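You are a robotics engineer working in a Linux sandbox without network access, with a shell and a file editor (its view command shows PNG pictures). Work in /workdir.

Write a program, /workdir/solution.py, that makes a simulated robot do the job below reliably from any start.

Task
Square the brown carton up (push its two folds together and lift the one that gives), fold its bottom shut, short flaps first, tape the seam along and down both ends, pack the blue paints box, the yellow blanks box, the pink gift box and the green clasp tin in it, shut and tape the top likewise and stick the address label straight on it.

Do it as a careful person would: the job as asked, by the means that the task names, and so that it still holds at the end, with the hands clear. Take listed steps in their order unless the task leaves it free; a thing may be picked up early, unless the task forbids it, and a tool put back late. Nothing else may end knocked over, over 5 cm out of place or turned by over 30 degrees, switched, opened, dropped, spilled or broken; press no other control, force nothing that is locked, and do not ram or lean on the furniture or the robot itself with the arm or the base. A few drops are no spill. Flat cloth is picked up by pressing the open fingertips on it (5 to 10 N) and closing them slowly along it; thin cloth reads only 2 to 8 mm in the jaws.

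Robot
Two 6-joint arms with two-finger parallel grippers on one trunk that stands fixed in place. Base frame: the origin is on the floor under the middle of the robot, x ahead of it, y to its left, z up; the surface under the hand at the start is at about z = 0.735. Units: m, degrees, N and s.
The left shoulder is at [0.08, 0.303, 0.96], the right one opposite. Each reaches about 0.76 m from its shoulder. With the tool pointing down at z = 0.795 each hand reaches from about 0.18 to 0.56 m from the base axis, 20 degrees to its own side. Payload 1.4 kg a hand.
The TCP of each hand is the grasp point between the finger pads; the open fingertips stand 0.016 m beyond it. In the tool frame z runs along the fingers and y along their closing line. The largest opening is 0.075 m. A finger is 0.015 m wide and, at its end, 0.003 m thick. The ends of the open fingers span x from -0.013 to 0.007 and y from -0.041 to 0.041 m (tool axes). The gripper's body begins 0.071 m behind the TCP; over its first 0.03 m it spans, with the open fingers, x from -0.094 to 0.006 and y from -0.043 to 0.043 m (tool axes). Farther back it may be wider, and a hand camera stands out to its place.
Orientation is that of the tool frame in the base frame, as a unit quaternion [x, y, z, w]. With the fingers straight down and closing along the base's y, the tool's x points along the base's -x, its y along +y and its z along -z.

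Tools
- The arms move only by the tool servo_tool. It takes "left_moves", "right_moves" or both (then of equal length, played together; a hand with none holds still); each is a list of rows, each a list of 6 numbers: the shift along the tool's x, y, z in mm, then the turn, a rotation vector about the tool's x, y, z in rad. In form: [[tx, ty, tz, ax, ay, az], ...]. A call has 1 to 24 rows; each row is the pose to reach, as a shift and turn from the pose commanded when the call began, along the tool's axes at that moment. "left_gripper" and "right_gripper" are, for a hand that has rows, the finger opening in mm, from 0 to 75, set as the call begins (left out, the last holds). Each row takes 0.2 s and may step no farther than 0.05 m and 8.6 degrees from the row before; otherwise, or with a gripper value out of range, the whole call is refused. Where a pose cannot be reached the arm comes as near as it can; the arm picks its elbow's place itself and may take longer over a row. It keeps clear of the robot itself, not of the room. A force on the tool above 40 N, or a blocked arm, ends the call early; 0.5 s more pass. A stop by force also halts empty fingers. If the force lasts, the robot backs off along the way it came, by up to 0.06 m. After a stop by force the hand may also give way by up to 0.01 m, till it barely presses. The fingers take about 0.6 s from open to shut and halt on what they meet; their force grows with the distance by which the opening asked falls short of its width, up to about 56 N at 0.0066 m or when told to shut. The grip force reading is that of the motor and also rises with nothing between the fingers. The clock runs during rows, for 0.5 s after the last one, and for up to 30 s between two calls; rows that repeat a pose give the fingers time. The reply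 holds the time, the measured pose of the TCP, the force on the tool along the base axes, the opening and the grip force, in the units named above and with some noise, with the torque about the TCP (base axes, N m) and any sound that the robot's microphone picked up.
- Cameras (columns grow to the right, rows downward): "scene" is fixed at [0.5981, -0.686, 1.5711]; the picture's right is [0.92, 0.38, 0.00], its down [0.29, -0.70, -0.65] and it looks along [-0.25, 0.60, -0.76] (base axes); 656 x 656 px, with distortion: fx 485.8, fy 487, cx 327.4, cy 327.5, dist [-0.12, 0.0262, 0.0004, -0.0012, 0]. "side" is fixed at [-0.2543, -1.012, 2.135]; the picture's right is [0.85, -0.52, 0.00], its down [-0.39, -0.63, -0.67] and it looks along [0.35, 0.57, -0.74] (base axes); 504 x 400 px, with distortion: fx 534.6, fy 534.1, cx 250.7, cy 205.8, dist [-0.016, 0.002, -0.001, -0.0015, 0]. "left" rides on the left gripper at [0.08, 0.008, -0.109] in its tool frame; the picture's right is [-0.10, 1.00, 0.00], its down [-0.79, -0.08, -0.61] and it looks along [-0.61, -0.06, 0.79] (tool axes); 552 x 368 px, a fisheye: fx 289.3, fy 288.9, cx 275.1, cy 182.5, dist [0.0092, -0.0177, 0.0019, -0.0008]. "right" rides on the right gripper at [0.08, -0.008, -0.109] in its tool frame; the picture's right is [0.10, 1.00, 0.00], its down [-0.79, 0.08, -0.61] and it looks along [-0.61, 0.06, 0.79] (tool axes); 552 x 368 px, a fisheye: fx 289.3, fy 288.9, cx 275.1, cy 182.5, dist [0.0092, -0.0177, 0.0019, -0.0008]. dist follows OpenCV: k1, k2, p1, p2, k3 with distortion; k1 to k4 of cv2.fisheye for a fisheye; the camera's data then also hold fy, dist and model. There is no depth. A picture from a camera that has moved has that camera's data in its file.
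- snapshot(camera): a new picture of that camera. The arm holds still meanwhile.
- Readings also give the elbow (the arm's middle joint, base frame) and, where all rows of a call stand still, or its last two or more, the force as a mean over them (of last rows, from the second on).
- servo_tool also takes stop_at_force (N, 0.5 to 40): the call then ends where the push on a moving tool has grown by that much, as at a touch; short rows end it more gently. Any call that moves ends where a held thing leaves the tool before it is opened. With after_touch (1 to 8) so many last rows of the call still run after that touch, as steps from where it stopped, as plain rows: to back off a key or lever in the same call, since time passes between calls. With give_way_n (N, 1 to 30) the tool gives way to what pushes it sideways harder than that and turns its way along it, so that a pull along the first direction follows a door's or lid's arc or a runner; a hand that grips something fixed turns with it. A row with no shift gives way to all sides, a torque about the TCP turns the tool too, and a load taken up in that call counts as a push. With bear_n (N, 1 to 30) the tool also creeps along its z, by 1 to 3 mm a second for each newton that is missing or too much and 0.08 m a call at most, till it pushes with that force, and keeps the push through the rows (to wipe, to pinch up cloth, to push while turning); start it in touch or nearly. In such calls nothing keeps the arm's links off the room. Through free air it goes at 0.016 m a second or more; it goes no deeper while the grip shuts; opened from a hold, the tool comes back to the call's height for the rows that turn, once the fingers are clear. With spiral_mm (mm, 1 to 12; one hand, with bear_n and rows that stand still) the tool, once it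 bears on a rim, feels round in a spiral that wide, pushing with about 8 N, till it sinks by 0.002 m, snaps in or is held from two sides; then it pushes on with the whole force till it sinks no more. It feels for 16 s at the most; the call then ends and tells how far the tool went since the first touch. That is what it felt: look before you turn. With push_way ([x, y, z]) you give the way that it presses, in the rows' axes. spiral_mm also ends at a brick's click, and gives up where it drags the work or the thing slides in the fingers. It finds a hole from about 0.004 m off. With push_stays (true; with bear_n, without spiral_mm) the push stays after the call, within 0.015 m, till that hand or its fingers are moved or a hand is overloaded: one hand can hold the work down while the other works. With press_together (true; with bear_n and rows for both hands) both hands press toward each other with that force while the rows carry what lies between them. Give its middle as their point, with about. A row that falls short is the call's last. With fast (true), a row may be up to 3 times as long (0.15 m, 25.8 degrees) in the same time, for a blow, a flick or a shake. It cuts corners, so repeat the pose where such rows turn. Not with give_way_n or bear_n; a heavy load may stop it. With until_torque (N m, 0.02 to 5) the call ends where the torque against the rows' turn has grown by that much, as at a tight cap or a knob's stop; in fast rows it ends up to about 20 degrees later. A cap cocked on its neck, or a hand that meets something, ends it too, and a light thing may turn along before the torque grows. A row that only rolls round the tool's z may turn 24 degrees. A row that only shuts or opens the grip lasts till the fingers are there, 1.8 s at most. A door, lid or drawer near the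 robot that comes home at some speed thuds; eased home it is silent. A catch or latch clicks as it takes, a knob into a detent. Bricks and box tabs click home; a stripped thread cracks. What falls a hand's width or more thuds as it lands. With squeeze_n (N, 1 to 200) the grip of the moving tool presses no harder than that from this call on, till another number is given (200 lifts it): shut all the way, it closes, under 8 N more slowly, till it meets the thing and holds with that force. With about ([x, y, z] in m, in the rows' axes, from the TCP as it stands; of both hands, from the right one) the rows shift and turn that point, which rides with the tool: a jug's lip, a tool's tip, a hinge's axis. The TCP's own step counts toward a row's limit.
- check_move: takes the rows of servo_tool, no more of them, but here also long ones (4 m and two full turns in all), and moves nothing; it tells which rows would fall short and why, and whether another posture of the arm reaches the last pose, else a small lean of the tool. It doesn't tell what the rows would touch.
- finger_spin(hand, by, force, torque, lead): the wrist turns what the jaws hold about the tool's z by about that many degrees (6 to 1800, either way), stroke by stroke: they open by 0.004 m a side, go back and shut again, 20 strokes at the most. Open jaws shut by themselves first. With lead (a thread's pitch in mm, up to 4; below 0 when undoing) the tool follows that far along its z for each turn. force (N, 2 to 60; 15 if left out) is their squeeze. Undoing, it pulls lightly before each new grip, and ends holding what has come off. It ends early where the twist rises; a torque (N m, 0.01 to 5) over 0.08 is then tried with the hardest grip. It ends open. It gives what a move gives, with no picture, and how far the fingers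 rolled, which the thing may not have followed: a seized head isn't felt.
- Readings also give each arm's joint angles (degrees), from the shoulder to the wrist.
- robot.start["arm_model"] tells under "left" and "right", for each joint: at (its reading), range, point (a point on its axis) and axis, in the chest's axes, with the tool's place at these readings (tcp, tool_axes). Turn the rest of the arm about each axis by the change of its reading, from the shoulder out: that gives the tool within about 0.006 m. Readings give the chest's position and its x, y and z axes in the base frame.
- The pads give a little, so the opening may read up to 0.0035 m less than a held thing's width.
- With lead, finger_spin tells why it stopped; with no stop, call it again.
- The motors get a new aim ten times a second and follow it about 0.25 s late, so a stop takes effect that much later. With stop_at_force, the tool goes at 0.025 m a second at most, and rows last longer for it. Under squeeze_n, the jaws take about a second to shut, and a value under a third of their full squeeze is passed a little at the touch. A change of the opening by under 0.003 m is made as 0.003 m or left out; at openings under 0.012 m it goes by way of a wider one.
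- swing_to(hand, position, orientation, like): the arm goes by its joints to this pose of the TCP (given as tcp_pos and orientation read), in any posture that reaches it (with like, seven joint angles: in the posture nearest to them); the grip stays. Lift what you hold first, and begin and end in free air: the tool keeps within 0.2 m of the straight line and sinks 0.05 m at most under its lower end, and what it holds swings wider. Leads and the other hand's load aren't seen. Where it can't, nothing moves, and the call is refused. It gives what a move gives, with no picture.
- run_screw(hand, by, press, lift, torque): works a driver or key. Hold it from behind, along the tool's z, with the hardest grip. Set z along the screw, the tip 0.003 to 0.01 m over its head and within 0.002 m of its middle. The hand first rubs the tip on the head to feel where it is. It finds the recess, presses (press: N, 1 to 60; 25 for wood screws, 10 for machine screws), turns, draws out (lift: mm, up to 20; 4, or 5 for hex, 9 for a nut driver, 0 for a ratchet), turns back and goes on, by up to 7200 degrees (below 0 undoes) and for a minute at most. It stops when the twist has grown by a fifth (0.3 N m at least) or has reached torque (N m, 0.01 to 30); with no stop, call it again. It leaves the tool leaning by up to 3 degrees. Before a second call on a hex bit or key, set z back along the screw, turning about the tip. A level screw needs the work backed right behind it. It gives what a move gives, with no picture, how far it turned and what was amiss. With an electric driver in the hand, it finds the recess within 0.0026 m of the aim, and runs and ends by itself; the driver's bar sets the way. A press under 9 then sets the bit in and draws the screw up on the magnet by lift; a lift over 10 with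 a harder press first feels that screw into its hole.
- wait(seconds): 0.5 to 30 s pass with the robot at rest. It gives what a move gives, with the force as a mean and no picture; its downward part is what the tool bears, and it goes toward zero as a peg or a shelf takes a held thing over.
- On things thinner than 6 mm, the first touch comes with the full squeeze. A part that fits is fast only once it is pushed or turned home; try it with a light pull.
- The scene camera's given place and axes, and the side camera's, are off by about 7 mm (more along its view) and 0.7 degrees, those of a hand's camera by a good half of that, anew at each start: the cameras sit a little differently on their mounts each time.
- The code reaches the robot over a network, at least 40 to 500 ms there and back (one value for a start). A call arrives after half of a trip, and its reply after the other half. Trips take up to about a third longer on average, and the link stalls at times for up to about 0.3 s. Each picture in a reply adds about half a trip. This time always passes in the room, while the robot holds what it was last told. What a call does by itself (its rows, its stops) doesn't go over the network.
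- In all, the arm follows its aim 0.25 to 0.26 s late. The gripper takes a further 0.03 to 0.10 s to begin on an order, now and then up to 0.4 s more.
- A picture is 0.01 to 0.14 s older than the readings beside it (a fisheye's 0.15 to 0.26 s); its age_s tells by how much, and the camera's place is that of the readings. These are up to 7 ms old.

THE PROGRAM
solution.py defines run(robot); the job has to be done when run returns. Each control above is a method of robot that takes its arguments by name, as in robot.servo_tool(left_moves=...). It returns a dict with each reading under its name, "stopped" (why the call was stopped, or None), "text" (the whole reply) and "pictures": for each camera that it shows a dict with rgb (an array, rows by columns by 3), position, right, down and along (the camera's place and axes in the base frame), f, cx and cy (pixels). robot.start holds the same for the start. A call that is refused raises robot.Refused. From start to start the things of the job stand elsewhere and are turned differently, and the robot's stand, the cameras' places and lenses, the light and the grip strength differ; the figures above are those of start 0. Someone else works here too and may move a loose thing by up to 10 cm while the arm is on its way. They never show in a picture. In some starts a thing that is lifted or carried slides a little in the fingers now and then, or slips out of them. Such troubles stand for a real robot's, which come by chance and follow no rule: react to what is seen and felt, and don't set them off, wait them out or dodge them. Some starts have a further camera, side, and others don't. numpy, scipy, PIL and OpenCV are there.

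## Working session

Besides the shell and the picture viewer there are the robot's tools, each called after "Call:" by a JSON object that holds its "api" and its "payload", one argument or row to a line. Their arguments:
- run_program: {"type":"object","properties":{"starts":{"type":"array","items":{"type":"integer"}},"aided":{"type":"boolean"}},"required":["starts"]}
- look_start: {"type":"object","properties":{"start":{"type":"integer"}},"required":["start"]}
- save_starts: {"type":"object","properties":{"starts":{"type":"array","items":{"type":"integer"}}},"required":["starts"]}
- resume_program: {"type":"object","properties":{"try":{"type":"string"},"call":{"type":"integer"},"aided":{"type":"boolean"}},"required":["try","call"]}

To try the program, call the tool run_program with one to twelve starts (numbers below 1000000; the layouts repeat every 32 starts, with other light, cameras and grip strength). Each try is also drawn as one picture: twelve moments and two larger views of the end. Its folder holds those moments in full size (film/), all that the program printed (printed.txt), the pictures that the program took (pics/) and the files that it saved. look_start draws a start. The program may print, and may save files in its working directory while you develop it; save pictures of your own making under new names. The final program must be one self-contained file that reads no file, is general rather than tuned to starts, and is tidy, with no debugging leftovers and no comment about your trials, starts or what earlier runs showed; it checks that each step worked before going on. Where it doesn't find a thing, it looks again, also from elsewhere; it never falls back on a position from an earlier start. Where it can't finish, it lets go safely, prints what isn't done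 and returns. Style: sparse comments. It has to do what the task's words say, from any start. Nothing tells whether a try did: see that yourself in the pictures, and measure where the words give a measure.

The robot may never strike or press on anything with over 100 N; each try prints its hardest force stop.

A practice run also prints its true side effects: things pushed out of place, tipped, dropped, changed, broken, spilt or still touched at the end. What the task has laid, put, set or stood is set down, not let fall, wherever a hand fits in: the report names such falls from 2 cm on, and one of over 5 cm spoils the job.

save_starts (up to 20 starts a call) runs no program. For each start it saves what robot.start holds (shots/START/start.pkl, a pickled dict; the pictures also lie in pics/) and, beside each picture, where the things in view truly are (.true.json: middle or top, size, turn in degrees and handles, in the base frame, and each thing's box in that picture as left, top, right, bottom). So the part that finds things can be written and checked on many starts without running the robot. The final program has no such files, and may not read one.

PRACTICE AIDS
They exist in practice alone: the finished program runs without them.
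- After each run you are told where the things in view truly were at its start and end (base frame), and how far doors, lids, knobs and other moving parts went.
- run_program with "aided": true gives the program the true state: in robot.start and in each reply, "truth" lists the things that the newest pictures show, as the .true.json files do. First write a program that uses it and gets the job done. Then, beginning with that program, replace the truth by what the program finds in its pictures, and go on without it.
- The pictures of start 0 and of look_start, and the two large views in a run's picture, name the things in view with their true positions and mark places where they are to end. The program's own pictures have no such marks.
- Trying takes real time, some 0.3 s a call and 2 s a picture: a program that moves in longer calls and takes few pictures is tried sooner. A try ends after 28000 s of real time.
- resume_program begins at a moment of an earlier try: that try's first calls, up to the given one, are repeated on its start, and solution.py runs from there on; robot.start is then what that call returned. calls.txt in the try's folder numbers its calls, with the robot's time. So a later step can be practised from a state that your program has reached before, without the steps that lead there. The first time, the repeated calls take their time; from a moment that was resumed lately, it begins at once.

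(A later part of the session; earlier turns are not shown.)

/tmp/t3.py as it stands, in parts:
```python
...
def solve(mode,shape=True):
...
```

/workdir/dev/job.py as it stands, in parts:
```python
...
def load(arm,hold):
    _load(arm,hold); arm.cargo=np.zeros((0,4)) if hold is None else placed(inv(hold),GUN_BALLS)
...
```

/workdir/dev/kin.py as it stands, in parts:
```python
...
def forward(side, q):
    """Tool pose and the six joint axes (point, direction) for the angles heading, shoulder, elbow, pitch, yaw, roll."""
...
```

```bash
cd /workdir && cat dev/job.py dev/ex.py dev/harness.py
```

```text
from ex import *
O,UP=vec(0,0,0),vec(0,0,1)
REVERSED=frame((-0.052,-0.021,-0.006),down(180))
def note(g,t,*arms):
    say(g.robot.n,t,*['%s miss %s P %s'%(a.name[0],((at(a.pose,a.contact)-at(a.goal,a.contact))*1000).round(0),a.pressing.round(1)) for a in arms])
def seebox(g,s=115):
    snap(g); t=g.robot.truth; a=t['brown carton']
    c=min((vec(*a['centre'])+rz(a['yaw'])@vec(0,k,0) for k in (.075,-.075)),key=lambda c:np.hypot(c[0]-.43,c[1]))
    return frame(c,rz(s+wrap(a['yaw']-s,180)))
def tape_pass(g,B,reach,release):
    L,R=g.arms; X=B[:3,0]; s=heading(X); g.grasp=REVERSED
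    def go(x,z,b,F=O,**k): g.move({R:gun_at(at(B,(x,0,z+.053)),s,b)@g.grasp},push={R:F},**k)
    def ro(t): say(g.robot.n,t,'roller',(at(inv(B),at(R.pose,R.contact))*1000-(0,0,53)).round(0),'P',(R.pressing@B[:3,:3]).round(1))
    go(-.15,.04,115); snap(g,q=1); snap(g,'left',q=1)
    g.grasp=inv(true_gun(g,R.pose@inv(g.grasp)))@R.pose; load(R,g.grasp); say('grasp',(g.grasp[:3,3]*1000).round(0),apart(g.grasp,REVERSED))
    b=112; where=lambda:at(inv(B),at(R.pose,R.contact))-(0,0,.053)
    go(-.15,-.046,b); g.settle(R); ro('near')
    go(-.124,-.046,b,X*1.5,step=.012); go(-.124,-.046,b,X*4,rows=2); ro('wall')
    go(-.124,-.010,b,X*4+UP*.5,step=.007); ro('up')
    for z in (.008,.016,.024,.032):
        go(-.122,z,b,X*3.5+UP*.5,step=.005); ro('edge')
        if where()[0]>-.114: break
    else: say('EDGE not found')
    go(-.09,.012,b,X-UP*2,step=.008); ro('over')
    go(-.08,.012,b,X-UP*5,step=.005); ro('top')
    if where()[2]<.002: raise Failure('fell')
    go(-.02,.012,100,X*.5-UP*5,step=.009); ro('top')
    if release:
        g.move({L:L.goal},rows=3,push={L:O}); g.move({L:L.within(shifted(L.goal,X*.09+UP*.04))}); g.travel({L:frame((.36,.45,.98),down(20,15))})
        go(.055,.012,90,X*.5-UP*5,step=.009); ro('top')
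    x=.055 if release else -.02
    go(x,.012,115,-UP*3); go(x,.012,126,-UP*3); ro('tilt')
    go(x-.02,.09,110); ro('off')
def clasp_pose(B,axis,arm,half,z,toe,lean):
    """closed fingertips on the wall whose outward normal has this heading"""
    n=rz(axis)@vec(1,0,0); fwd=axis-90*arm.side
    return tip(B[:3,3]+n*half+UP*z,turn(np.cross(UP,n),toe)@down(fwd,lean))
def quarter(g,B,to,z=.03,look=True):
    """turn the carton clockwise by two fingertips"""
    L,R=g.arms; s=heading(B[:3,0]); k=int(np.round((s-130)/90)); a0=s-90*k; half=(.1118,.0768)[k%2]
    def poses(B,a,gap,z): return {arm:arm.within(clasp_pose(B,a+90-90*arm.side,arm,half+gap+.003,z,18,25)) for arm in g.arms}
    def squeeze(a,F): return {arm:-arm.side*F*(rz(a)@vec(1,0,0)) for arm in g.arms}
    g.travel(poses(B,a0,.03,z+.07),left_gripper=0,right_gripper=0); g.move(poses(B,a0,.02,z)); g.move(poses(B,a0,0,z),step=.008,push=squeeze(a0,1)); g.move(poses(B,a0,0,z),rows=2,push=squeeze(a0,5)); note(g,'clasp',L,R)
    by=wrap(heading(to[:3,0])-s); n=int(abs(by)/30+.99)
    for i in range(n):
        way=[poses(blend(B,to,u),a0+by*u,0,z) for u in (i+np.arange(1,5)/4)/n]
        g.move({arm:[w[arm] for w in way] for arm in g.arms},push=squeeze(a0+by*(i+1)/n,5),swing=9); note(g,'turn',L,R)
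        if look: snap(g)
    g.move(poses(to,a0+by,0,z),rows=2,push=squeeze(0,0)); g.move(poses(to,a0+by,.02,z)); g.move(poses(to,a0+by,.03,z+.07))

def lower(g,arm,T,weight):
    """come down onto the table in short steps"""
    g.move({arm:up(T,.02)},step=.02); g.settle(arm)
    for h in (.008,.002,-.003,-.008,-.013):
        g.move({arm:up(T,h)}); note(g,'lower',arm)
        if arm.pose[2,3]-arm.goal[2,3]>.004: break
def lay_gun(g,G,hold):
    R=g.R; lower(g,R,G@hold,4.6); load(R,None); g.move({R:up(R.goal,R.pose[2,3]-R.goal[2,3])}); note(g,'laid',R); say(((R.pose-G@hold)[:3,3]*1000).round(0))
    g.grip(R,55,rows=2); g.move({R:up(R.goal,.09)})
def clasp(n,phi,toe,spin=0):
    d=turn(n,phi)@-UP; z=-n*np.sin(np.radians(toe))+np.cos(np.radians(toe))*d; y=-np.cross(n,d)
    return np.column_stack([np.cross(y,z),y,z])@rz(spin)
def roll(g,A,first,to):
    """a quarter roll of the carton about its long axis, top away from the robot; A, to: (x, y, heading)"""
    L,R=g.arms; a0=0 if first else 90
    corners=np.array([(y,z) for y in (-.077,.077) for z in (.052,-.127)])
    def middle(a,lift=0):
        x,y,s=A+(to-A)*a/90; t=np.radians(a0+a); n=rz(s)@vec(1,0,0)
        return frame((x,y,TABLE+lift-(corners[:,1]*np.cos(t)-corners[:,0]*np.sin(t)).min()),turn(n,a0+a)@rz(s))
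    def poses(a,gap=0,lift=0):
        B=middle(a,lift); m=at(B,(0,0,-.012)); n=B[:3,0]
        return {L:tip(m+n*(.1118+gap),clasp(n,a-45,52),L.contact),R:tip(m-n*(.1118+gap+.003),clasp(-n,30,40,120))}
    sq=lambda a,F:{k:-k.side*middle(a)[:3,0]*F for k in g.arms}
    L.contact=vec(-.013,0,.016); g.space['carton']=carton_boxes(middle(0),SHUT)
    g.travel(poses(0,.025),left_gripper=70,right_gripper=0); g.settle(L,R)
    g.move(poses(0),step=.008,push=sq(0,1)); g.move(poses(0),rows=2,push=sq(0,6)); note(g,'clasp',L,R); snap(g)
    for part in (((0,.015),(12,.015),(25,.012),(35,.012),(45,.012)),((60,.012),(75,.012),(90,.012))):
        way=[poses(a,0,h) for a,h in part]; g.move({k:[w[k] for w in way] for k in g.arms},step=.012,swing=5,push=sq(part[-1][0],6)); note(g,'roll',L,R); snap(g)
    g.move(poses(90,0,-.002),step=.006); g.move(poses(90),rows=2,push=sq(90,0)); g.move(poses(90,.025)); snap(g); L.contact=TIP; g.space['carton']=carton_boxes(middle(90),SHUT)
def carton_boxes(B,up=(0,0,0,0),low=(0,0,0,0)):
    """B: middle of the walls; flap angles inward for +x, -x, +y, -y"""
    o=[(B,(.112,.077,.053))]
    for (yaw,r,wd,h),a,b in zip(((0,.11,.072,.047),(180,.11,.072,.047),(90,.075,.107,.051),(-90,.075,.107,.051)),up,low):
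        W=B@frame(R=rz(yaw))@frame((r,0,0))
        o+=[(W@frame((0,0,h),ry(-a))@frame((0,0,.038)),(.002,wd,.038)),(W@frame((0,0,-h),ry(b))@frame((0,0,-.038)),(.002,wd,.038))]
    return o
SHUT=(90,)*4
GUN_BALLS=np.array([(x,-.02,0,.021) for x in (-.135,-.1,-.065,-.03)]+[(.038+.032*np.cos(a),.006+.032*np.sin(a),0,.032) for a in np.arange(6)*np.pi/3]+[(.1,-.035,0,.028)]+[(.14,-.045,z,.016) for z in (-.018,0,.018)])
def gun_boxes(G): return [(G@frame((-.085,-.02,0)),(.07,.013,.019)),(G@frame((.038,.006,0)),(.053,.053,.029)),(G@frame((.115,-.04,0)),(.04,.023,.029))]
def true_space(g):
    T=start_truth(10)
    for k in ('blue paints box','yellow blanks box','pink gift box','green clasp tin'):
        t=T[k]; g.space[k]=[(frame(t['centre'],rz(t['yaw'])),vec(*t['size'])/2)]
    t=T['address label']; g.space['feeder']=[(frame((*t['centre'][:2],.773),rz(t['yaw'])),(.07,.09,.04))]
from dbg import truth as start_truth
_load=load
def load(arm,hold):
    _load(arm,hold); arm.cargo=np.zeros((0,4)) if hold is None else placed(inv(hold),GUN_BALLS)
import ex; ex.load=load

SIZES={'blue paints box':(.095,.045,.038),'yellow blanks box':(.085,.05,.034),'pink gift box':(.07,.05,.028),'green clasp tin':(.047,.047,.034)}
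upright=seebox
def pack(g,name,B,xs,y,lean,tilt,off=0):
    size=vec(*SIZES[name]); arm=g.R if 'tin' in name else g.L; t=start_truth(10)[name]; c=vec(*t['centre']); h=size[2]
    yaws=[heading(c-(.06,-.3,0))] if 'tin' in name else [t['yaw'],t['yaw']+180]
    T=max((tip(c-rz(a)@vec(off,0,0),down(a,lean)) for a in yaws),key=arm.room); del g.space[name]
    g.travel({arm:arm.within(up(T,.06))},**{arm.name+'_gripper':min(75,size[1]*1000+24)}); g.move({arm:up(T,.03)}); g.settle(arm); g.move({arm:T},step=.015)
    w=g.grip(arm,0,20,rows=3); held=inv(arm.pose)@frame(c,rz(heading(-T[:3,0]))); say(name,'width',w)
    arm.cargo=placed(held,np.array([(x,0,0,.03) for x in np.linspace(-1,1,3)*(size[0]/2-.02)])); arm.weight,arm.heavy=.8,held[:3,3]
    g.move({arm:arm.within(up(T,.07))}); note(g,'lifted',arm)
    F=frame((*B[:2,3],TABLE),B[:3,:3]); z=.0085+h/2+.025*abs(np.sin(np.radians(tilt)))
    P=lambda x,y,z,k=1:F@tip((x,y,z),rx(tilt*k)@down(180*(arm is g.L),lean))
    top,mid=arm.within(P(xs[0],0,.215+h/2,0),6),arm.within(P(xs[0],y*.6,.15,.6),4)
    g.travel({arm:top}); g.settle(arm); snap(g); way=[mid,arm.within(P(xs[1],y,.11),2)]
    g.move({arm:way},step=.015); g.settle(arm); note(g,'in',arm); g.move({arm:P(xs[1],y,z+.01)},step=.012); note(g,'down',arm); snap(g)
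    g.move({arm:[P(xs[2],y,z+.006),P(xs[2],y,z)]},step=.006); note(g,'set',arm); arm.weight=0; arm.cargo=Arm.cargo
    g.grip(arm,w*1000+11,rows=2); g.move({arm:[P(xs[1],y,z+.03),way[1],mid,top]},step=.02); snap(g); tr(g,name)
    if g.robot.truth.get(name): say('   in box',(at(inv(F),g.robot.truth[name]['centre'])*1000).round(0))
from rig import *; from harness import *
def fresh(robot,s=10):
    g=Rig(Spy(robot)); cal=pickle.load(open('/workdir/dev/cal.pkl','rb'))
    for a in g.arms: a.error=cal[s,a.name]; a.aim=a.link(a.motor,a.way)
    return g
def rep(g,t,*arms):
    for a in arms: say(g.robot.n,t,a.name[0],'miss',((a.pose-a.goal)[:3,3]*1000).round(0),'dq',(a.link(a.motor,a.way)-a.aim).round(1),'F',a.force,'P',a.pressing.round(1),'w',a.width)
def snap(g,c='scene',t='',q=False):
    g.call('snapshot',camera=c)
    if not q: say(g.robot.n,t,g.robot.carton())
ROLLER=vec(0.14,-0.05,0)
def gun_at(P,s,beta):
    sv=rz(s)@vec(1,0,0); b=np.radians(beta); X=-(np.cos(b)*sv+np.sin(b)*vec(0,0,1)); Z=-np.cross(sv,(0,0,1)); R=np.column_stack([X,np.cross(Z,X),Z])
    return frame(vec(*P)-R@ROLLER,R)
def aimcam(arm,eye,target,best=True):
    side=arm.side; M=frame((0.08,0.008*side,-0.109),Rot.from_matrix(np.column_stack([(-.1*side,1,0),(-.79,-.08*side,-.61),(-.61,-.06*side,.79)])).as_matrix())
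    z=unit(vec(*target)-vec(*eye)); x=unit(np.cross(z,(0.001,0,1))); c=[frame(eye,np.column_stack([x,np.cross(z,x),z])@rz(r))@inv(M) for r in range(-180,180,15)]
    return c
def tr(g,n):
    t=g.robot.truth.get(n); say(g.robot.n,n,{k:v for k,v in t.items() if k not in('name','box')} if t else None)
def look_from(g,arm,target,dirs,dist,off=(0,-22)):
    """best reachable tool pose whose camera looks at target from one of dirs"""
    side=arm.side; M=frame((0.08,0.008*side,-0.109),Rot.from_matrix(np.column_stack([(-.1*side,1,0),(-.79,-.08*side,-.61),(-.61,-.06*side,.79)])).as_matrix())
    best=None
    for d in dirs:
        z=-unit(d); x=unit(np.cross(z,(0.01,0.02,1))); eye=vec(*target)-z*dist
        for r in range(-180,180,10):
            T=frame(eye,np.column_stack([x,np.cross(z,x),z])@rz(r)@rx(off[1]))@inv(M)
            low=min(at(T,p)[2] for p in ((0,0,.016),(-.094,.05,-.07),(-.094,-.05,-.07),(.1,0,-.1)))
            sc=min(arm.room(T),15)+min(0,low-0.83)*1000-np.abs(arm.angles(T)-arm.aim).max()*.02
            if best is None or sc>best[0]: best=(sc,T)
    return best
def mount(side): return frame((0.08,0.008*side,-0.109),Rot.from_matrix(np.column_stack([(-.1*side,1,0),(-.79,-.08*side,-.61),(-.61,-.06*side,.79)])).as_matrix())
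def handview(g,arm):
    r=g.call('snapshot',camera=arm.name); v=View(r['pictures'][arm.name],arm.name)
    v.T=arm.pose@inv(arm.read)@v.T@twist(arm.error[19:25]*MM_DEG); pickle.dump(v,open(f'snaps/{g.robot.n:04d}_view.pkl','wb')); return v
up=lambda T,h:shifted(T,(0,0,h))
ROLLER=vec(0.142,-0.05,0)
GN=frame((-0.08,-0.021,-0.006),down(0)); GV=frame((-0.04,-0.021,-0.006),down(180))
def load(arm,hold):
    if hold is None: arm.weight=0; arm.contact=vec(0,0,0.016)
    else: arm.weight=4.6; arm.heavy=at(inv(hold),(0.02,-0.005,0)); arm.contact=at(inv(hold),ROLLER)
def take_gun(g,G,hold):
    R=g.R; g.travel({R:up(G@hold,.09)},right_gripper=55); g.move({R:G@hold},step=.02); w=g.grip(R,0,rows=3); load(R,hold); g.move({R:up(G@hold,.07)},step=.02); return w
def lay_gun(g,G,hold):
    R=g.R; g.move({R:up(G@hold,.003)},step=.015); load(R,None); g.move({R:G@hold},rows=2); g.grip(R,55,rows=2); g.move({R:up(G@hold,.09)})
def cpose(g):
    t=g.robot.truth['brown carton']; return frame((*t['centre'][:2],TABLE),rz(t['yaw']+90))
def tilt(g):
    t=g.robot.truth; o=[]
    for n in ('brown carton','brown carton inside','brown carton back wall'):
        if n in t and t[n]['n']==g.robot.n: o.append({k:v for k,v in t[n].items() if k in('centre','top','yaw','tilt','axis','foot_top_z')})
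    say('   ',o)
def box_at(x,y,s,z=0.127): return frame((x,y,TABLE+z),rz(s))
def hinge(B,k):
    yaw,r,h={'+x':(0,.11,.047),'-x':(180,.11,.047),'+y':(90,.075,.051),'-y':(-90,.075,.051)}[k]
    return B@frame((0,0,0),rz(yaw))@frame((r,0,h))
def on_flap(H,a,r,side,lean,fwd,back,gap=.004):
    """closed fingertips on a flap at angle a; back=+-1: hinge y direction that the camera looks from"""
    d=vec(-np.sin(np.radians(a)),0,np.cos(np.radians(a))); n=vec(d[2],0,-d[0])
    R=ry(lean)@down(-90*back,fwd)
    return H@tip(r*d+gap*n+vec(0,side*back,0),R)
def tbox(g):
    t=g.robot.truth; a,b=t['brown carton'],t['brown carton back wall']
    c=(vec(*a['centre'])+vec(*b['centre']))/2; return frame(c,rz(wrap(a['yaw']-90,180)+90))
def normal(H,a): return H[:3,:3]@vec(np.cos(np.radians(a)),0,np.sin(np.radians(a)))
def arc(H,a,r,side=0,gap=.002):
    s,c=np.sin(np.radians(a)),np.cos(np.radians(a)); return at(H,(-r*s+gap*c,side,r*c+gap*s))
def flap_angle(H,arm):
    p=at(inv(H),at(arm.pose,arm.contact)); return np.degrees(np.arctan2(-p[0],p[2])),np.hypot(p[0],p[2])
def fold_pair(g,H,pose,F,target,step=15,look=False):
    F={k:F for k in H}; a=10
    for _ in range(24):
        g.move({k:pose(k,a) for k in H},step=.008,rows=2,push={k:-normal(H[k],a-4)*F[k] for k in H})
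        got={k:flap_angle(H[k],k) for k in H}; say(g.robot.n,round(a),[(round(F[k],1),round(got[k][0]),round(got[k][1]*1000),k.pressing.round(0)) for k in H])
        if look: snap(g)
        for k in H: F[k]=float(np.clip(F[k]+np.clip((a-got[k][0])*.14,-1.5,1.5),2,12))
        mean=np.mean([v[0] for v in got.values()])
        if a>=target and mean>target-8: return True
        a=min(target,max(a,min(a,mean+3)+step))
    return False
def true_gun(g,G):
    if g.robot.truth.get('red tape gun',{}).get('n',-9)<g.robot.n-2: return G
    t=g.robot.truth['red tape gun']; c=vec(*t['centre']); d=unit(vec(*t['handles'][0])-c); m=G[:3,:3]@unit(vec(-.093,-.018,0))
    w=np.cross(m,d); return frame(c,Rot.from_rotvec(w).as_matrix()@G[:3,:3])
import pickle, os, sys, time, traceback
import numpy as np
np.set_printoptions(precision=3,suppress=True,linewidth=200)
_log=None
def say(*a):
    global _log
    if _log is None: _log=open('log.txt','w')
    print(*a,file=_log,flush=True)
class Spy:
    """Counts calls, logs replies and keeps the newest truth."""
    def __init__(s,robot,n=0):
        s._r=robot; s.start=robot.start; s.Refused=robot.Refused; s.n=n; s.truth={}; s.log=[]; s._take(robot.start)
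    def _take(s,r):
        for t in r.get('truth') or []: s.truth[t['name']]=dict(t,n=s.n)
    def __getattr__(s,name):
        if name.startswith('__'): raise AttributeError(name)
        f=getattr(s._r,name)
        def g(**k):
            r=f(**k); s.n+=1; s._take(r); s.last=r
            s.log.append((s.n,name,{a:b for a,b in k.items() if not a.endswith('moves')},{a:b for a,b in r.items() if a!='pictures'}))
            extra=[l for l in r['text'].split('\n') if not l.startswith(('clock','left_','right_','chest','left joints','right joints','stops so far','stopped in row'))]
            if name!='snapshot' and (extra or r.get('stopped')): say('  [%d]'%s.n,name,r.get('stopped'),extra)
            if name=='snapshot':
                import cv2
                os.makedirs('snaps',exist_ok=True); c=k['camera']; p=r['pictures'][c]
                pickle.dump((p,r.get('truth')),open(f'snaps/{s.n:04d}_{c}.pkl','wb')); cv2.imwrite(f'snaps/{s.n:04d}_{c}.png',p['rgb'][:,:,::-1])
            return r
        return g
    def __getstate__(s): return {}
    def __setstate__(s,d): pass
    def carton(s):
        o=[]
        for k,t in s.truth.items():
            if 'carton' in k and t['n']>=s.n-2:
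                k=k.replace('brown carton','').strip()
                if 'now' in t: abs(t['now'])>2.5 and o.append(''.join(w[0] for w in k.split())+('k' if k.startswith('back') else '')+'=%g'%t['now'])
                elif not k: o.append('C%s y%g t%g'%(t['centre'],t['yaw'],t['tilt']))
                else: pass
        return ' '.join(sorted(o))
def keep(g,tag=''):
    os.makedirs('ck',exist_ok=True); pickle.dump(g,open(f'ck/{g.robot.n}.pkl','wb')); say(f'== checkpoint {g.robot.n} {tag}')
def again(robot,run,n):
    g=pickle.load(open(f'/workdir/runs/{run}/ck/{n}.pkl','rb')); g.robot=Spy(robot,n)
    import rig
    if not hasattr(g,'space'): g.space=rig.Space()
    if type(robot).__name__=='Dry': robot.adopt(g,run,n)
    return g
def guarded(f):
    def run(robot):
        t=time.time(); trace()
        try: f(robot)
        except Exception: say(traceback.format_exc()); print('EXC',traceback.format_exc()[-600 if type(robot).__name__=='Dry' else -90:])
        say('real time',round(time.time()-t))
    return run

def trace():
    import rig
    plain=rig.Rig.send; f=open('trace.txt','w')
    def send(g,orders,**k):
        n=g.robot.n; aims={a:a.aim.copy() for a in orders}; ok=plain(g,orders,**k)
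        who=[x.name for x in traceback.extract_stack()[-6:-1] if x.name not in('run','<module>','<genexpr>','<lambda>')]
        for a in orders: print(n+1,g.robot.n,'/'.join(who[-3:]),a.name[0],len(orders[a]),'ok' if ok else 'STOP','q',aims[a].round(0),'dq',(a.link(a.motor,a.way)-aims[a]).round(1),'push',a.push.round(1),'P',a.pressing.round(1),'F',a.force,'w',a.width,file=f,flush=True)
        return ok
    rig.Rig.send=send
```

```bash
cd /workdir && cat solution.py dev/see0.py dev/dbg.py dev/plan.py tools/dry.py tools/log.sh tools/mont.py; ls runs
```

```text
import sys; sys.path.insert(0,'/workdir/dev')
from job import *
@guarded
def run(robot):
    g=Rig(Spy(robot)); L,R=g.arms; data=[]; plain=g.send; rng=np.random.default_rng(1); say('t0',time.time())
    g.space['all']=[(frame((.6,0,.75)),(.5,1,.08)),(frame((.85,0,.9)),(.2,.4,.2))]
    def send(orders,**k):
        m0={a.name:a.motor for a in g.arms}; ok=plain(orders,**k)
        data.append({a.name:(m0[a.name],np.array([inverse(a.side,T)[0] for T in orders[a]]),a.motor,ok) for a in orders}); return ok
    g.send=send
    def pick(a):
        while True:
            q=vec(rng.uniform(-45,15)*a.side,rng.uniform(0,55),rng.uniform(50,145),rng.uniform(-45,75),rng.uniform(-55,55),rng.uniform(-90,90))
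            b=a.shape()(q)
            if g.space.ruler()(b)>.045 and (b[:,1]*a.side).min()>.02: return q
    for i in range(18):
        try: g.travel({a:a.stand(a.error)@forward(a.side,pick(a))[0] for a in g.arms},pace=8)
        except Failure: continue
        g.send({a:[a.sent] for a in g.arms})
        for s in (1.0,2.5): g.send({a:[a.order(a.aim+rng.normal(size=6)*s*vec(.5,.5,.6,1,1,1))] for a in g.arms})
    pickle.dump(data,open('joints.pkl','wb')); say('t1',time.time())
from geo import *
from scipy.optimize import least_squares, minimize
TABLE=0.735
def sample(img,uv):
    m=np.asarray(uv,np.float32).reshape(-1,1,2)
    out=np.concatenate([cv2.remap(img,m[i:i+30000],None,cv2.INTER_LINEAR,borderMode=cv2.BORDER_REPLICATE) for i in range(0,len(m),30000)])
    return out.reshape(uv.shape[:-1]+img.shape[2:])
def prepare(v):
    c=cv2.GaussianBlur(v.rgb.astype(np.float32),(0,0),0.7)+4
    L=np.log(c); ab=np.dstack([L[...,0]-L[...,1],L[...,1]-L[...,2]]); g=c.mean(2)
    gx,gy=np.meshgrid(np.linspace(.25,.75,40),np.linspace(-.6,.65,80))
    uv=v.pixel(np.dstack([gx,gy,np.full_like(gx,TABLE)]).reshape(-1,3)); uv=uv[inside(v,uv)]
    s,l=sample(ab,uv),sample(g,uv); k=(l>80)&(np.abs(s-0.04).max(1)<0.16)
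    s,l=s[k],l[k]; m=np.median(s,0)
    for r in (.08,.05,.04): k=np.abs(s-m).max(1)<r; m=np.median(s[k],0)
    v.ab=(ab-m).astype(np.float32); v.grey=g/np.median(l[k])
    t=v.ab@vec(.2,.31).astype(np.float32)/0.1361; off=np.abs(v.ab@vec(.31,-.2).astype(np.float32))/0.369
    v.card=(np.clip(t,0,1)*np.clip((1.9-t)/0.3,0,1)*np.clip((0.12-off)/0.05,0,1)*np.clip((v.grey-.25)/.15,0,1)).astype(np.float32)
    dark=((v.grey<0.45)&(t<0.6)).astype(np.uint8)
    v.dark=cv2.dilate(cv2.morphologyEx(dark,cv2.MORPH_OPEN,np.ones((7,7))),np.ones((7,7))).astype(np.float32)
    return v
def inside(v,uv,m=3): return (uv[...,0]>m)&(uv[...,0]<v.w-1-m)&(uv[...,1]>m)&(uv[...,1]<v.h-1-m)
def seg(a,b,inward,kind,gap=0.008,trim=0.004):
    a,b=vec(*a),vec(*b); L=np.linalg.norm(b-a); u=(b-a)/L
    s=np.linspace(trim,L-trim,max(2,int(L/gap)))
    return [(a+u*t,u,vec(*inward),kind) for t in s]
def pack(items): return [np.array(x) for x in zip(*items)]
def search(v,T,P,U,I,kind,reach):
    uv=v.pixel(P,T); t=v.pixel(P+U*1e-3,T)-uv; n=np.c_[t[:,1],-t[:,0]]/np.linalg.norm(t,axis=1,keepdims=True)
    n*=np.where(((v.pixel(P+I*1e-3,T)-uv)*n).sum(1)>0,-1,1)[:,None]
    s=np.arange(-reach-2,reach+2.01,0.5); line=uv[:,None]+n[:,None]*s[None,:,None]
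    c,g=sample(v.card,line),sample(v.grey,line)
    step=(c[:,:-8]*.5+c[:,2:-6]*.5-c[:,6:-2]*.5-c[:,8:]*.5)
    cg=c*g; step=0.5*step+0.5*(cg[:,2:-6]-cg[:,6:-2])/np.maximum(cg.max(1,keepdims=True),.4)
    dip=(np.minimum(g[:,:-8],g[:,8:])-g[:,4:-4])/np.maximum(g[:,:-8],.2)
    sc=np.where(kind[:,None]==0,step,dip*np.where(kind==1,2,8)[:,None]); s=s[4:-4]
    k=np.argmax(sc*(1-0.3*(s/reach)**2),1); i=np.arange(len(k)); k1=np.clip(k,1,len(s)-2)
    a,b,d=sc[i,k1-1],sc[i,k1],sc[i,k1+1]; off=np.clip(.5*(a-d)/np.minimum(a-2*b+d,-1e-6),-1,1)*.5
    hit=uv+n*(s[k1]+off)[:,None]
    ok=(k==k1)&(b>0.3)&inside(v,hit)&(sample(v.dark,hit)<0.1)
    return hit,n,ok
def flat_edges():
    z=lambda y:0.0128 if y<0.035 else 0.0128-(y-0.035)/0.15*0.0058
    P=lambda x,y:(x,y,z(y)); E=[]
    for s in (-1,1):
        E+=seg(P(s*.127,-.182),P(s*.127,.032),(-s,0,0),0)+seg(P(s*.123,.038),P(s*.123,.182),(-s,0,0),0)
        E+=seg(P(s*.051,-.182),P(s*.127,-.182),(0,1,0),0)+seg(P(s*.051,.182),P(s*.123,.182),(0,-1,0),0)
        E+=seg(P(s*.055,.035),P(s*.123,.035),(0,1,0),1,0.004)
        E+=seg(P(s*.051,-.182),P(s*.051,.032),(1,0,0),2)+seg(P(s*.047,.038),P(s*.047,.182),(1,0,0),2)
    E+=seg(P(-.051,-.185),P(.051,-.185),(0,1,0),0)+seg(P(-.047,.185),P(.047,.185),(0,-1,0),0)
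    return pack(E)
def coarse(v,C):
    gx,gy=np.meshgrid(np.linspace(-.16,.16,33),np.linspace(-.22,.22,45)); P=np.c_[gx.ravel(),gy.ravel(),np.full(gx.size,.01)]
    w=np.where((np.abs(P[:,0])<.125)&(np.abs(P[:,1])<.185),1.,-1.); P=at(C,P)
    img=(v.card*2-1)*(1-v.dark); x=np.zeros(3)
    for sig in (8,3):
        b=cv2.GaussianBlur(img,(0,0),sig)
        def cost(x):
            uv=v.pixel(P,v.T@twist(np.r_[0,0,0,x])); return -(sample(b,uv)*w*inside(v,uv)).sum()
        x=minimize(cost,x,method='Nelder-Mead',options=dict(initial_simplex=x+np.vstack([np.zeros(3),np.eye(3)*.04]),xatol=1e-3,fatol=.1)).x
    return np.r_[0,0,0,x]
def locate(v,C):
    P,U,I,K=flat_edges(); P=at(C,P); U=U@C[:3,:3].T; I=I@C[:3,:3].T
    x=coarse(v,C)
    for reach in (14,9,6,4,3,3):
        hit,n,ok=search(v,v.T@twist(x),P,U,I,K,reach)
        if reach>5: ok&=K<2
        f=lambda x:np.r_[((v.pixel(P[ok],v.T@twist(x))-hit[ok])*n[ok]).sum(1),x[:3]/0.03]
        r=least_squares(f,x,loss='soft_l1' if reach>5 else 'cauchy',f_scale=max(.6,reach/6)); x=r.x
    return v.T@twist(x),hit[ok],np.median(np.abs(f(x))),P,r.jac
import json, glob, pickle, os, numpy as np, cv2
from geo import *
def load(png):
    d=json.load(open(png[:-4]+'.json')); d['rgb']=cv2.imread(png)[:,:,::-1]
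    return View(d, png)
def start(s): return pickle.load(open(f'/workdir/shots/{s}/start.pkl','rb'))
def truth(s):
    out={}
    for f in glob.glob(f'/workdir/shots/{s}/pics/000_*.true.json'):
        for t in json.load(open(f))['things']: out.setdefault(t['name'],t)
    return out
def canvas(v,s=2): return cv2.resize(v.rgb[:,:,::-1],None,fx=s,fy=s,interpolation=cv2.INTER_CUBIC)
def line(im,v,pts,col=(0,255,0),s=2,closed=False,T=None):
    pts=np.array(pts,float)
    if closed: pts=np.vstack([pts,pts[:1]])
    P=np.vstack([np.linspace(a,b,12) for a,b in zip(pts[:-1],pts[1:])])
    uv=(v.pixel(P,T)+.5)*s-.5
    cv2.polylines(im,[np.round(np.clip(uv,-5000,5000)*16).astype(np.int32)],False,col,1,cv2.LINE_AA,4)
def dots(im,uv,col=(0,0,255),s=2,r=1):
    for p in np.reshape(uv,(-1,2)): cv2.circle(im,tuple(np.round(((np.clip(p,-3000,3000)+.5)*s-.5)*16).astype(int).tolist()),r*16,col,-1,cv2.LINE_AA,4)
def mont(ims,out,cols=3,scale=1):
    ims=[cv2.resize(i,None,fx=scale,fy=scale,interpolation=cv2.INTER_AREA) if scale!=1 else i for i in ims]
    h=max(i.shape[0] for i in ims); w=max(i.shape[1] for i in ims); rows=(len(ims)+cols-1)//cols
    M=np.zeros((rows*h,min(cols,len(ims))*w,3),np.uint8)
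    for k,im in enumerate(ims):
        r,c=divmod(k,cols); M[r*h:r*h+im.shape[0],c*w:c*w+im.shape[1]]=im if im.ndim==3 else im[...,None]
    cv2.imwrite(out,M)
def text(im,t,y=14): cv2.putText(im,t,(3,y),cv2.FONT_HERSHEY_SIMPLEX,0.5,(0,255,255),1,cv2.LINE_AA)
"""offline helpers: hand point model, carton panels, clearance, drawing"""
from ex import *
def hand_points(w=0.0):
    P=[]
    for s in (-1,1):
        for t in np.linspace(0,1,14):
            z=.016-t*.087; x0=-.013-t*.081; x1=.007
            for x in np.linspace(x0,x1,2+int((x1-x0)/.008)):
                P+=[(x,s*(w/2),z),(x,s*min(w/2+.003+t*.025,max(.043,w/2+.003)),z)]
    for x in np.linspace(-.094,.006,9):
        for y in np.linspace(-.05,.05,9):
            for z in (-.071,-.086,-.101): P.append((x,y,z))
    for z in np.linspace(-.1,-.2,9):
        for a in np.radians(np.arange(0,360,30)): P.append((-.044+.036*np.cos(a),.036*np.sin(a),z))
    for t in np.linspace(0,1,8): P.append((t*.08,0,-.135+t*.026))
    for d in np.array([(i,j,k) for i in (-1,1) for j in (-1,1) for k in (-1,1)])*.014: P.append(vec(.085,0,-.115)+d)
    return np.array(P)
def arm_points(arm,T,w=0.0):
    q=arm.angles(T); _,J,A=forward(arm.side,q); out=[at(T,hand_points(w))]
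    for a,b,r in ((J[2],J[3],.03),(J[3],J[4],.035)):
        u=unit(b-a); n=A[1]; m=np.cross(u,n)
        for t in np.linspace(0,1,10):
            out.append([a+(b-a)*t+r*(np.cos(k)*n+np.sin(k)*m) for k in np.arange(8)*np.pi/4])
    return np.vstack(out)
def boxdist(P,T,half):
    d=np.abs(at(inv(T),P))-half
    return np.linalg.norm(np.maximum(d,0),axis=1)+np.minimum(d.max(1),0)
def panels(B,up=(0,0,0,0),low=(0,0,0,0)):
    """B: centre of the box, x long, z up. flap angles inward for +x,-x,+y,-y"""
    o={}
    for k,(yaw,r,wd,h) in enumerate(((0,.11,.15,.047),(180,.11,.15,.047),(90,.075,.22,.051),(-90,.075,.22,.051))):
        W=B@frame((0,0,0),rz(yaw))@frame((r,0,0)); n='+x -x +y -y'.split()[k]
        o['wall'+n]=(W,vec(.00175,wd/2,h))
        o['up'+n]=(W@frame((0,0,h),ry(-up[k]))@frame((0,0,.038)),vec(.00175,wd/2-.003,.038))
        o['low'+n]=(W@frame((0,0,-h),ry(low[k]))@frame((0,0,-.038)),vec(.00175,wd/2-.003,.038))
    return o
def near(P,o,lim=.02):
    d={k:boxdist(P,*v).min() for k,v in o.items()}; d['table']=P[:,2].min()-TABLE
    return {k:int(round(v*1000)) for k,v in d.items() if v<lim}
def ck(run,n): return pickle.load(open(f'/workdir/runs/{run}/ck/{n}.pkl','rb'))
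def sweep(arm,Ts,o,w=0.0,joint=False,lim=.02):
    """print worst room and clearance along a list of poses"""
    for i,(A,B) in enumerate(zip(Ts,Ts[1:])):
        if joint:
            qa,qb=arm.angles(A),arm.angles(B); S=[arm.stand(arm.error)@forward(arm.side,qa+(qb-qa)*s)[0] for s in np.linspace(0,1,15)]
        else: S=[blend(A,B,s) for s in np.linspace(0,1,12)]
        worst={}
        for T in S:
            for k,v in near(arm_points(arm,T,w),o,lim).items(): worst[k]=min(worst.get(k,99),v)
        print(arm.name[0],i,'room',round(min(arm.room(T) for T in S)),'q',arm.angles(B).round(0),worst)
def gun_points():
    P=[(x,-.021+y,-.006+z) for x in np.linspace(-.152,-.02,10) for y in (-.012,.012) for z in (-.018,.018)]
    P+=[(.038+.053*np.cos(a),.006+.053*np.sin(a),z) for a in np.arange(20)*np.pi/10 for z in (-.028,0,.025)]
    P+=[(.142+.012*np.cos(a),-.05+.012*np.sin(a),z) for a in np.arange(6)*np.pi/3 for z in (-.028,0,.025)]+[(.131,-.027,z) for z in (-.028,0,.025)]
    return np.array(P)
def full_points(arm,T,w=0.0):
    q=arm.angles(T); _,J,A=forward(arm.side,q); out=[at(T,hand_points(w))]
    bend=J[2]-.06*(rz(q[0])@ry(q[1]+q[2]))[:,0]
    for a,b,r in ((J[1],J[2],.036),(J[2],bend,.036),(bend,J[3],.028),(J[3],J[4],.036)):
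        u=unit(b-a); n=A[1]; m=np.cross(u,n)
        for t in np.linspace(-.08,1.08,12): out.append([a+(b-a)*t+r*(np.cos(k)*n+np.sin(k)*m) for k in np.arange(8)*np.pi/4])
    return np.vstack(out)
def gap(P,Q):
    from scipy.spatial import cKDTree
    return cKDTree(P).query(Q)[0].min()
"""kinematic dry run of solution.py: only tells about reach and exceptions"""
import sys,os,glob,shutil; sys.path.insert(0,'/workdir/dev'); sys.path.insert(0,'/workdir')
from plan import *
os.makedirs('/tmp/dry',exist_ok=True); os.chdir('/tmp/dry')
class Dry:
    Refused=RuntimeError
    def __init__(s): s.start=pickle.load(open('/workdir/shots/10/start.pkl','rb')); s.rows=0
    def adopt(s,g,run,n):
        s.g=g; s.truth=[]
        for f in sorted(glob.glob(f'/workdir/runs/{run}/snaps/*_scene.pkl')):
            if int(os.path.basename(f)[:4])<=n: s.pic,s.truth=pickle.load(open(f,'rb'))
        if os.environ.get('UP'): s.truth=[dict(name='brown carton',centre=[.4945,.038,.787],yaw=-68,tilt=90)]
        g.robot._take({'truth':s.truth})
    def reply(s):
        r={'stopped':None,'text':'','truth':s.truth}
        for a in s.g.arms:
            e=a.error; q=a.aim-e[:6]+e[6:12]*a.way-a.droop(a.aim-e[:6],e); T=forward(a.side,q)[0]; n=a.name
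            r.update({n+'_tcp_pos':T[:3,3],n+'_orientation':Rot.from_matrix(T[:3,:3]).as_quat(),n+'_joint angles':[-a.side*q[0],q[1],0,q[2],q[3],90+a.side*q[4],-a.side*q[5]],n+'_grip_width':0.02,n+'_ft_force':[0,0,0]})
        return r
    def servo_tool(s,**k): s.rows+=len(k.get('left_moves') or k['right_moves'])+3; return s.reply()
    def wait(s,**k): return s.reply()
    def snapshot(s,camera): return dict(s.reply(),pictures={camera:s.start['pictures'][camera]})
import solution; d=Dry(); solution.run(d); print('dry seconds',d.rows*.2)
#!/bin/bash
tools/last.sh "$@" | sed -E 's/ dq \[[^]]*\] F \[[^]]*\]//; s/ (rw|bwk)=[-0-9.]*//g; s/np.float64//g; s/ (bbfk|fbf|lbf|rbf|lw)=(9[0-9]|89)[0-9.]*//g'
import sys, cv2, numpy as np
def montage(files, out, cols=4, scale=1.0, crop=None, labels=None):
    ims=[]
    for i,f in enumerate(files):
        im=cv2.imread(f) if isinstance(f,str) else f
        if im is None: continue
        if crop: im=im[crop[1]:crop[3],crop[0]:crop[2]]
        im=cv2.resize(im,None,fx=scale,fy=scale,interpolation=cv2.INTER_CUBIC if scale>1 else cv2.INTER_AREA)
        lab = labels[i] if labels else (f[-28:] if isinstance(f,str) else str(i))
        cv2.putText(im,lab,(3,12),cv2.FONT_HERSHEY_SIMPLEX,0.4,(0,255,255),1)
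        ims.append(im)
    h=max(i.shape[0] for i in ims); w=max(i.shape[1] for i in ims)
    rows=(len(ims)+cols-1)//cols
    M=np.zeros((rows*h,cols*w,3),np.uint8)
    for k,im in enumerate(ims):
        r,c=divmod(k,cols); M[r*h:r*h+im.shape[0],c*w:c*w+im.shape[1]]=im
    cv2.imwrite(out,M)
if __name__=='__main__':
    import argparse
    a=argparse.ArgumentParser(); a.add_argument('out'); a.add_argument('files',nargs='+'); a.add_argument('-c',type=int,default=4); a.add_argument('-s',type=float,default=1.0); a.add_argument('-r',type=int,nargs=4,default=None)
    x=a.parse_args(); montage(x.files,x.out,x.c,x.s,x.r)
003_start10
004_start10
004_start13
004_start23
005_start10
006_start10
007_start10
008_start10
009_start10
010_start10
011_start10
012_start10
013_start10
014_start10
015_start10
016_start10
017_start10
018_start10
019_start10
020_start10
021_start10
022_start10
023_start10
024_start10
025_start10
026_start10
027_start10
028_start10
029_start10
030_start10
031_start10
032_start10
033_start10
034_start10
035_start10
036_start10
037_start10
038_start10
039_start10
040_start10
041_start10
042_start10
043_start10
044_start10
045_start10
046_start10
047_start10
048_start10
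049_start10
049_start13
049_start23
```

```bash
cd /workdir && mkdir -p /tmp/w && cat > /tmp/w/j1.py <<'E'
import sys; sys.path.insert(0,'/workdir/dev')
from rig import *
import pickle
np.set_printoptions(precision=2,suppress=True,linewidth=200)
import matplotlib
E
python3 /tmp/w/j1.py; cat > /tmp/w/j1.py <<'E'
import sys; sys.path.insert(0,'/workdir/dev')
from rig import *
import pickle
np.set_printoptions(precision=2,suppress=True,linewidth=200)
d=pickle.load(open('runs/049_start10/joints.pkl','rb'))
print(len(d))
k=0
for e in d:
    if 'left' in e:
        m0,rows,m1,ok=e['left']
        print(len(rows),ok,'cmd',rows[-1].round(0),'err',(rows[-1]-m1).round(2),'moved',(m1-m0).round(1))
        k+=1
        if k>27: break
E
python3 /tmp/w/j1.py
```

```text
72
10 True cmd [-33.  16. 122. -13.  -4.  90.] err [-0.04  1.18  0.73 -1.9  -0.63  2.03] moved [-47.2  14.   10.  -79.2  -2.7  72.6]
1 True cmd [-33.  16. 122. -13.  -4.  90.] err [-0.04  1.18  0.73 -0.9  -0.53  1.13] moved [ 0.   0.   0.  -1.  -0.1  0.9]
1 True cmd [-32.  14. 119. -11.  -3.  82.] err [ 0.62 -0.67 -1.65  0.81  0.3  -1.49] moved [ 0.4  0.  -1.1  0.   0.2 -5. ]
1 True cmd [-34.  16. 123.  -8.  -6.  90.] err [-0.44  1.26  0.48  1.77 -0.67  1.63] moved [-0.3  0.4  1.7  2.9 -2.   5.1]
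15 True cmd [-28.  -1. 110.  44.  39. -42.] err [ 0.39 -1.06 -1.51  1.24  1.31 -1.96] moved [   4.8  -15.3  -10.8   52.3   42.7 -129.2]
1 True cmd [-28.  -1. 110.  44.  39. -42.] err [ 0.39 -1.06 -1.51  1.04  1.11 -1.06] moved [ 0.   0.   0.   0.2  0.2 -0.9]
1 True cmd [-28.   2. 111.  43.  37. -35.] err [ 0.23  0.79 -0.58  0.07 -0.72  1.49] moved [ 0.4  1.3  0.   0.  -0.6  4.9]
1 True cmd [-27.   1. 113.  47.  40. -44.] err [ 0.11 -0.24  1.05  1.09  1.31 -1.6 ] moved [ 1.2 -0.1  1.1  2.9  1.1 -5.5]
12 True cmd [-3.  9. 84.  4. 16. -5.] err [ 0.32  1.53 -1.41 -1.74 -0.95  1.57] moved [ 23.9   6.  -26.8 -40.6 -21.4  35.7]
1 True cmd [-3.  9. 84.  4. 16. -5.] err [ 0.32  1.33 -1.31 -1.14 -0.55  0.97] moved [ 0.   0.2 -0.1 -0.6 -0.4  0.6]
1 True cmd [-3.  9. 84.  3. 20. -4.] err [ 0.14  1.28 -1.26 -1.37  0.94  1.05] moved [ 0.1  0.3 -0.3  0.   2.5  0.2]
1 True cmd [-1.  4. 85. -2. 20. -2.] err [ 0.23 -1.09  0.18 -1.81  0.71  1.2 ] moved [ 2.  -2.2  0.  -4.9  0.2  2.1]
20 True cmd [  1.  21. 112.   3. -15.   4.] err [ 0.25  1.04  1.09  0.87 -0.74  0.88] moved [  1.6  14.9  25.6   2.7 -33.7   6.4]
1 True cmd [  1.  21. 112.   3. -15.   4.] err [ 0.25  1.04  0.99  0.87 -0.64  0.88] moved [ 0.   0.   0.1  0.  -0.1  0. ]
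1 True cmd [ -1.  20. 112.  -2. -15.  -3.] err [-0.5  -0.03  0.89 -1.38 -0.38 -1.38] moved [-0.8  0.   0.4 -3.  -0.5 -4.7]
1 True cmd [ -1.  22. 109.  -2. -17.  -4.] err [-0.4   1.43 -1.51 -1.22 -0.84 -1.  ] moved [-0.5  0.4 -0.5 -0.5 -1.2 -1.7]
13 True cmd [-36.  -0.  55.  73.  18.  84.] err [-0.33 -0.84 -0.82  1.49  1.23  1.64] moved [-34.9 -20.1 -55.3  72.9  33.1  85.4]
1 True cmd [-36.  -0.  55.  73.  18.  84.] err [-0.33 -0.84 -0.62  0.59  0.93  0.94] moved [ 0.   0.  -0.2  0.9  0.3  0.7]
1 True cmd [-36.  -1.  55.  71.  20.  84.] err [-0.37 -1.09 -0.02 -1.88  1.17  0.74] moved [-0.2 -0.1 -0.1 -0.5  1.2  0.2]
1 True cmd [-36.  -1.  53.  70.  11.  87.] err [-0.52 -0.93 -1.04 -1.18 -1.4   1.12] moved [-0.3 -0.3 -1.5 -1.6 -5.8  3.1]
18 True cmd [  4.  16.  78.  52.  29. -70.] err [ 0.38  1.15  0.95 -1.21  0.75 -1.67] moved [  39.4   14.9   23.2  -17.5   15.8 -154.7]
1 True cmd [  4.  16.  78.  52.  29. -70.] err [ 0.38  1.15  0.85 -1.01  0.75 -0.87] moved [ 0.   0.   0.1 -0.2  0.  -0.8]
1 True cmd [  4.  17.  78.  51.  24. -63.] err [ 0.38  1.25  0.5  -0.8  -0.9   1.71] moved [ 0.1  0.2  0.4 -1.  -3.1  4.7]
1 True cmd [  5.  12.  79.  50.  30. -61.] err [ 0.31 -1.47  0.75 -1.03  1.49  1.23] moved [ 1.1 -1.7  0.6 -1.   3.5  3. ]
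15 True cmd [-13.  25.  60.  74.  19.  63.] err [-0.45  1.07 -0.91  0.95 -0.36  1.85] moved [-17.2  10.4 -17.   21.6  -9.5 123.1]
1 True cmd [-13.  25.  60.  74.  19.  63.] err [-0.25  0.97 -0.91  0.75 -0.36  0.95] moved [-0.2  0.1  0.   0.2  0.   0.9]
1 True cmd [-14.  25.  63.  74.  24.  56.] err [-0.35  1.25  0.26  1.03  1.52 -1.56] moved [-0.7  0.   1.9  0.1  3.5 -4.9]
1 True cmd [-12.  21.  65.  74.  21.  58.] err [ 0.33 -1.15  0.51  1.13 -1.05  0.82] moved [ 1.5 -1.6  1.1  0.2 -0.7 -0.4]Traceback (most recent call last):
  File "/tmp/w/j1.py", line 5, in <module>
    import matplotlib
ModuleNotFoundError: No module named 'matplotlib'
```

```bash
cd /workdir && cat > /tmp/w/j2.py <<'E'
import sys; sys.path.insert(0,'/workdir/dev')
from rig import *
import pickle
np.set_printoptions(precision=2,suppress=True,linewidth=200)
def grav(side,q):
    T,P,A=forward(side,q); z=vec(0,0,-1)
    ms=[((P[1]+P[2])/2,1.3,1),((P[2]+P[3])/2,1.0,2),((P[3]+P[4])/2,.4,3),(at(T,(-.044,0,-.10)),.8,5)]
    return np.array([sum(np.cross(p-P[j],z*m*9.81)@A[j] for p,m,k in ms if k>=j) for j in range(6)])
for j in range(6):
  print('joint',j)
  for s in (10,13,23):
    d=pickle.load(open(f'runs/049_start{s}/joints.pkl','rb'))
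    for name,side in (('left',1),('right',-1)):
        E=[e[name] for e in d if name in e]; X=[];Y=[]
        for a,b in zip(E,E[1:]):
            if len(a[1])>3 and len(b[1])==1 and np.allclose(a[1][-1],b[1][-1]):
                mv=a[1][-1]-a[1][-4]
                if abs(mv[j])<1.0 or abs((a[2]-a[0])[j])<4: continue
                G=grav(side,b[2])[j]; sg=np.sign(mv[j]); X.append([sg,sg*abs(G),1,G]); Y.append((b[1][-1]-b[2])[j])
        X,Y=np.array(X),np.array(Y); c=np.linalg.solve(X.T@X+np.diag([0,1e-3,0,1e-3]),X.T@Y); c0=np.linalg.lstsq(X[:,[0,2]],Y,rcond=None)[0]
        print('  ',s,name,len(Y),c,'res %.2f'%np.std(Y-X@c),'| simple',c0,'res %.2f'%np.std(Y-X[:,[0,2]]@c0),'G',X[:,3].min().round(1),X[:,3].max().round(1))
E
python3 /tmp/w/j2.py
```

```text
joint 0
   10 left 15 [ 0.25  0.   -0.05  0.  ] res 0.16 | simple [ 0.25 -0.05] res 0.16 G 0.0 0.0
   10 right 14 [ 0.42  0.   -0.03  0.  ] res 0.10 | simple [ 0.42 -0.03] res 0.10 G 0.0 0.0
   13 left 15 [ 0.38  0.   -0.06  0.  ] res 0.16 | simple [ 0.38 -0.06] res 0.16 G 0.0 0.0
   13 right 14 [ 0.41  0.   -0.06  0.  ] res 0.15 | simple [ 0.41 -0.06] res 0.15 G 0.0 0.0
   23 left 16 [ 0.29  0.   -0.04  0.  ] res 0.11 | simple [ 0.29 -0.04] res 0.11 G 0.0 0.0
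   23 right 14 [ 0.35  0.   -0.    0.  ] res 0.10 | simple [ 0.35 -0.  ] res 0.10 G 0.0 0.0
joint 1
   10 left 17 [ 0.25  0.16  0.5  -0.09] res 0.16 | simple [1.12 0.14] res 0.21 G 3.9 10.9
   10 right 12 [ 0.29  0.14 -0.35  0.01] res 0.19 | simple [ 1.29 -0.13] res 0.22 G 5.0 8.6
   13 left 17 [ 0.1   0.18  0.46 -0.08] res 0.16 | simple [1.16 0.15] res 0.24 G 3.9 10.9
   13 right 12 [-0.67  0.28 -0.19 -0.01] res 0.11 | simple [ 1.24 -0.04] res 0.24 G 4.9 8.5
   23 left 17 [ 0.45  0.12  0.5  -0.11] res 0.26 | simple [ 1.09 -0.03] res 0.28 G 3.8 10.9
   23 right 12 [-0.39  0.24 -0.86  0.1 ] res 0.11 | simple [ 1.28 -0.02] res 0.23 G 4.9 8.5
joint 2
   10 left 18 [-0.29  0.27 -0.15  0.  ] res 0.31 | simple [ 0.98 -0.16] res 0.32 G 3.8 5.3
   10 right 18 [-0.27  0.27  0.94 -0.22] res 0.30 | simple [ 1.03 -0.15] res 0.30 G 3.2 5.3
   13 left 18 [ 0.97  0.01  0.37 -0.12] res 0.32 | simple [ 1.05 -0.19] res 0.33 G 3.8 5.4
   13 right 18 [ 0.98 -0.   -0.72  0.12] res 0.17 | simple [ 0.94 -0.14] res 0.18 G 3.2 5.3
   23 left 18 [ 0.58  0.04  1.56 -0.33] res 0.42 | simple [0.82 0.  ] res 0.44 G 3.8 5.3
   23 right 18 [ 1.17 -0.03  0.34 -0.16] res 0.27 | simple [ 1.07 -0.38] res 0.29 G 3.2 5.3
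joint 3
   10 left 17 [ 0.64  0.49 -0.   -0.03] res 0.36 | simple [ 1.04 -0.11] res 0.39 G 0.1 1.2
   10 right 16 [ 0.62  0.3  -0.26  0.18] res 0.37 | simple [ 0.79 -0.18] res 0.40 G -0.4 1.2
   13 left 17 [ 0.56  0.6   0.12 -0.11] res 0.21 | simple [ 1.06 -0.07] res 0.29 G 0.1 1.2
   13 right 16 [ 0.48  0.51 -0.3   0.17] res 0.44 | simple [ 0.8  -0.27] res 0.49 G -0.4 1.2
   23 left 17 [ 0.81  0.22 -0.1   0.01] res 0.28 | simple [ 0.99 -0.13] res 0.29 G 0.1 1.2
   23 right 16 [ 0.49  0.52 -0.4   0.49] res 0.34 | simple [ 0.75 -0.16] res 0.45 G -0.4 1.2
joint 4
   10 left 17 [ 0.59  0.28  0.11 -1.09] res 0.11 | simple [0.74 0.23] res 0.19 G -0.4 0.1
   10 right 17 [ 0.92  0.51  0.1  -0.74] res 0.15 | simple [1.05 0.09] res 0.23 G -0.3 0.4
   13 left 17 [ 0.51  0.53 -0.02 -1.22] res 0.14 | simple [0.72 0.14] res 0.23 G -0.4 0.1
   13 right 17 [ 0.88  0.87  0.09 -0.79] res 0.17 | simple [1.08 0.08] res 0.27 G -0.3 0.4
   23 left 17 [ 0.71  1.13  0.07 -0.68] res 0.20 | simple [0.95 0.21] res 0.27 G -0.4 0.1
   23 right 17 [ 0.83  0.51  0.06 -0.9 ] res 0.14 | simple [0.97 0.04] res 0.25 G -0.3 0.4
joint 5
   10 left 18 [ 0.93 -0.    0.01 -0.  ] res 0.14 | simple [0.93 0.01] res 0.14 G -0.0 0.0
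   10 right 18 [ 0.69  0.   -0.11  0.  ] res 0.18 | simple [ 0.69 -0.11] res 0.18 G -0.0 0.0
   13 left 18 [ 0.65 -0.   -0.02  0.  ] res 0.15 | simple [ 0.65 -0.02] res 0.15 G -0.0 0.0
   13 right 18 [ 0.82  0.   -0.01 -0.  ] res 0.18 | simple [ 0.82 -0.01] res 0.18 G -0.0 0.0
   23 left 18 [ 0.79  0.   -0.02 -0.  ] res 0.11 | simple [ 0.79 -0.02] res 0.11 G -0.0 0.0
   23 right 18 [ 0.74 -0.   -0.03 -0.  ] res 0.17 | simple [ 0.74 -0.03] res 0.17 G -0.0 0.0
```

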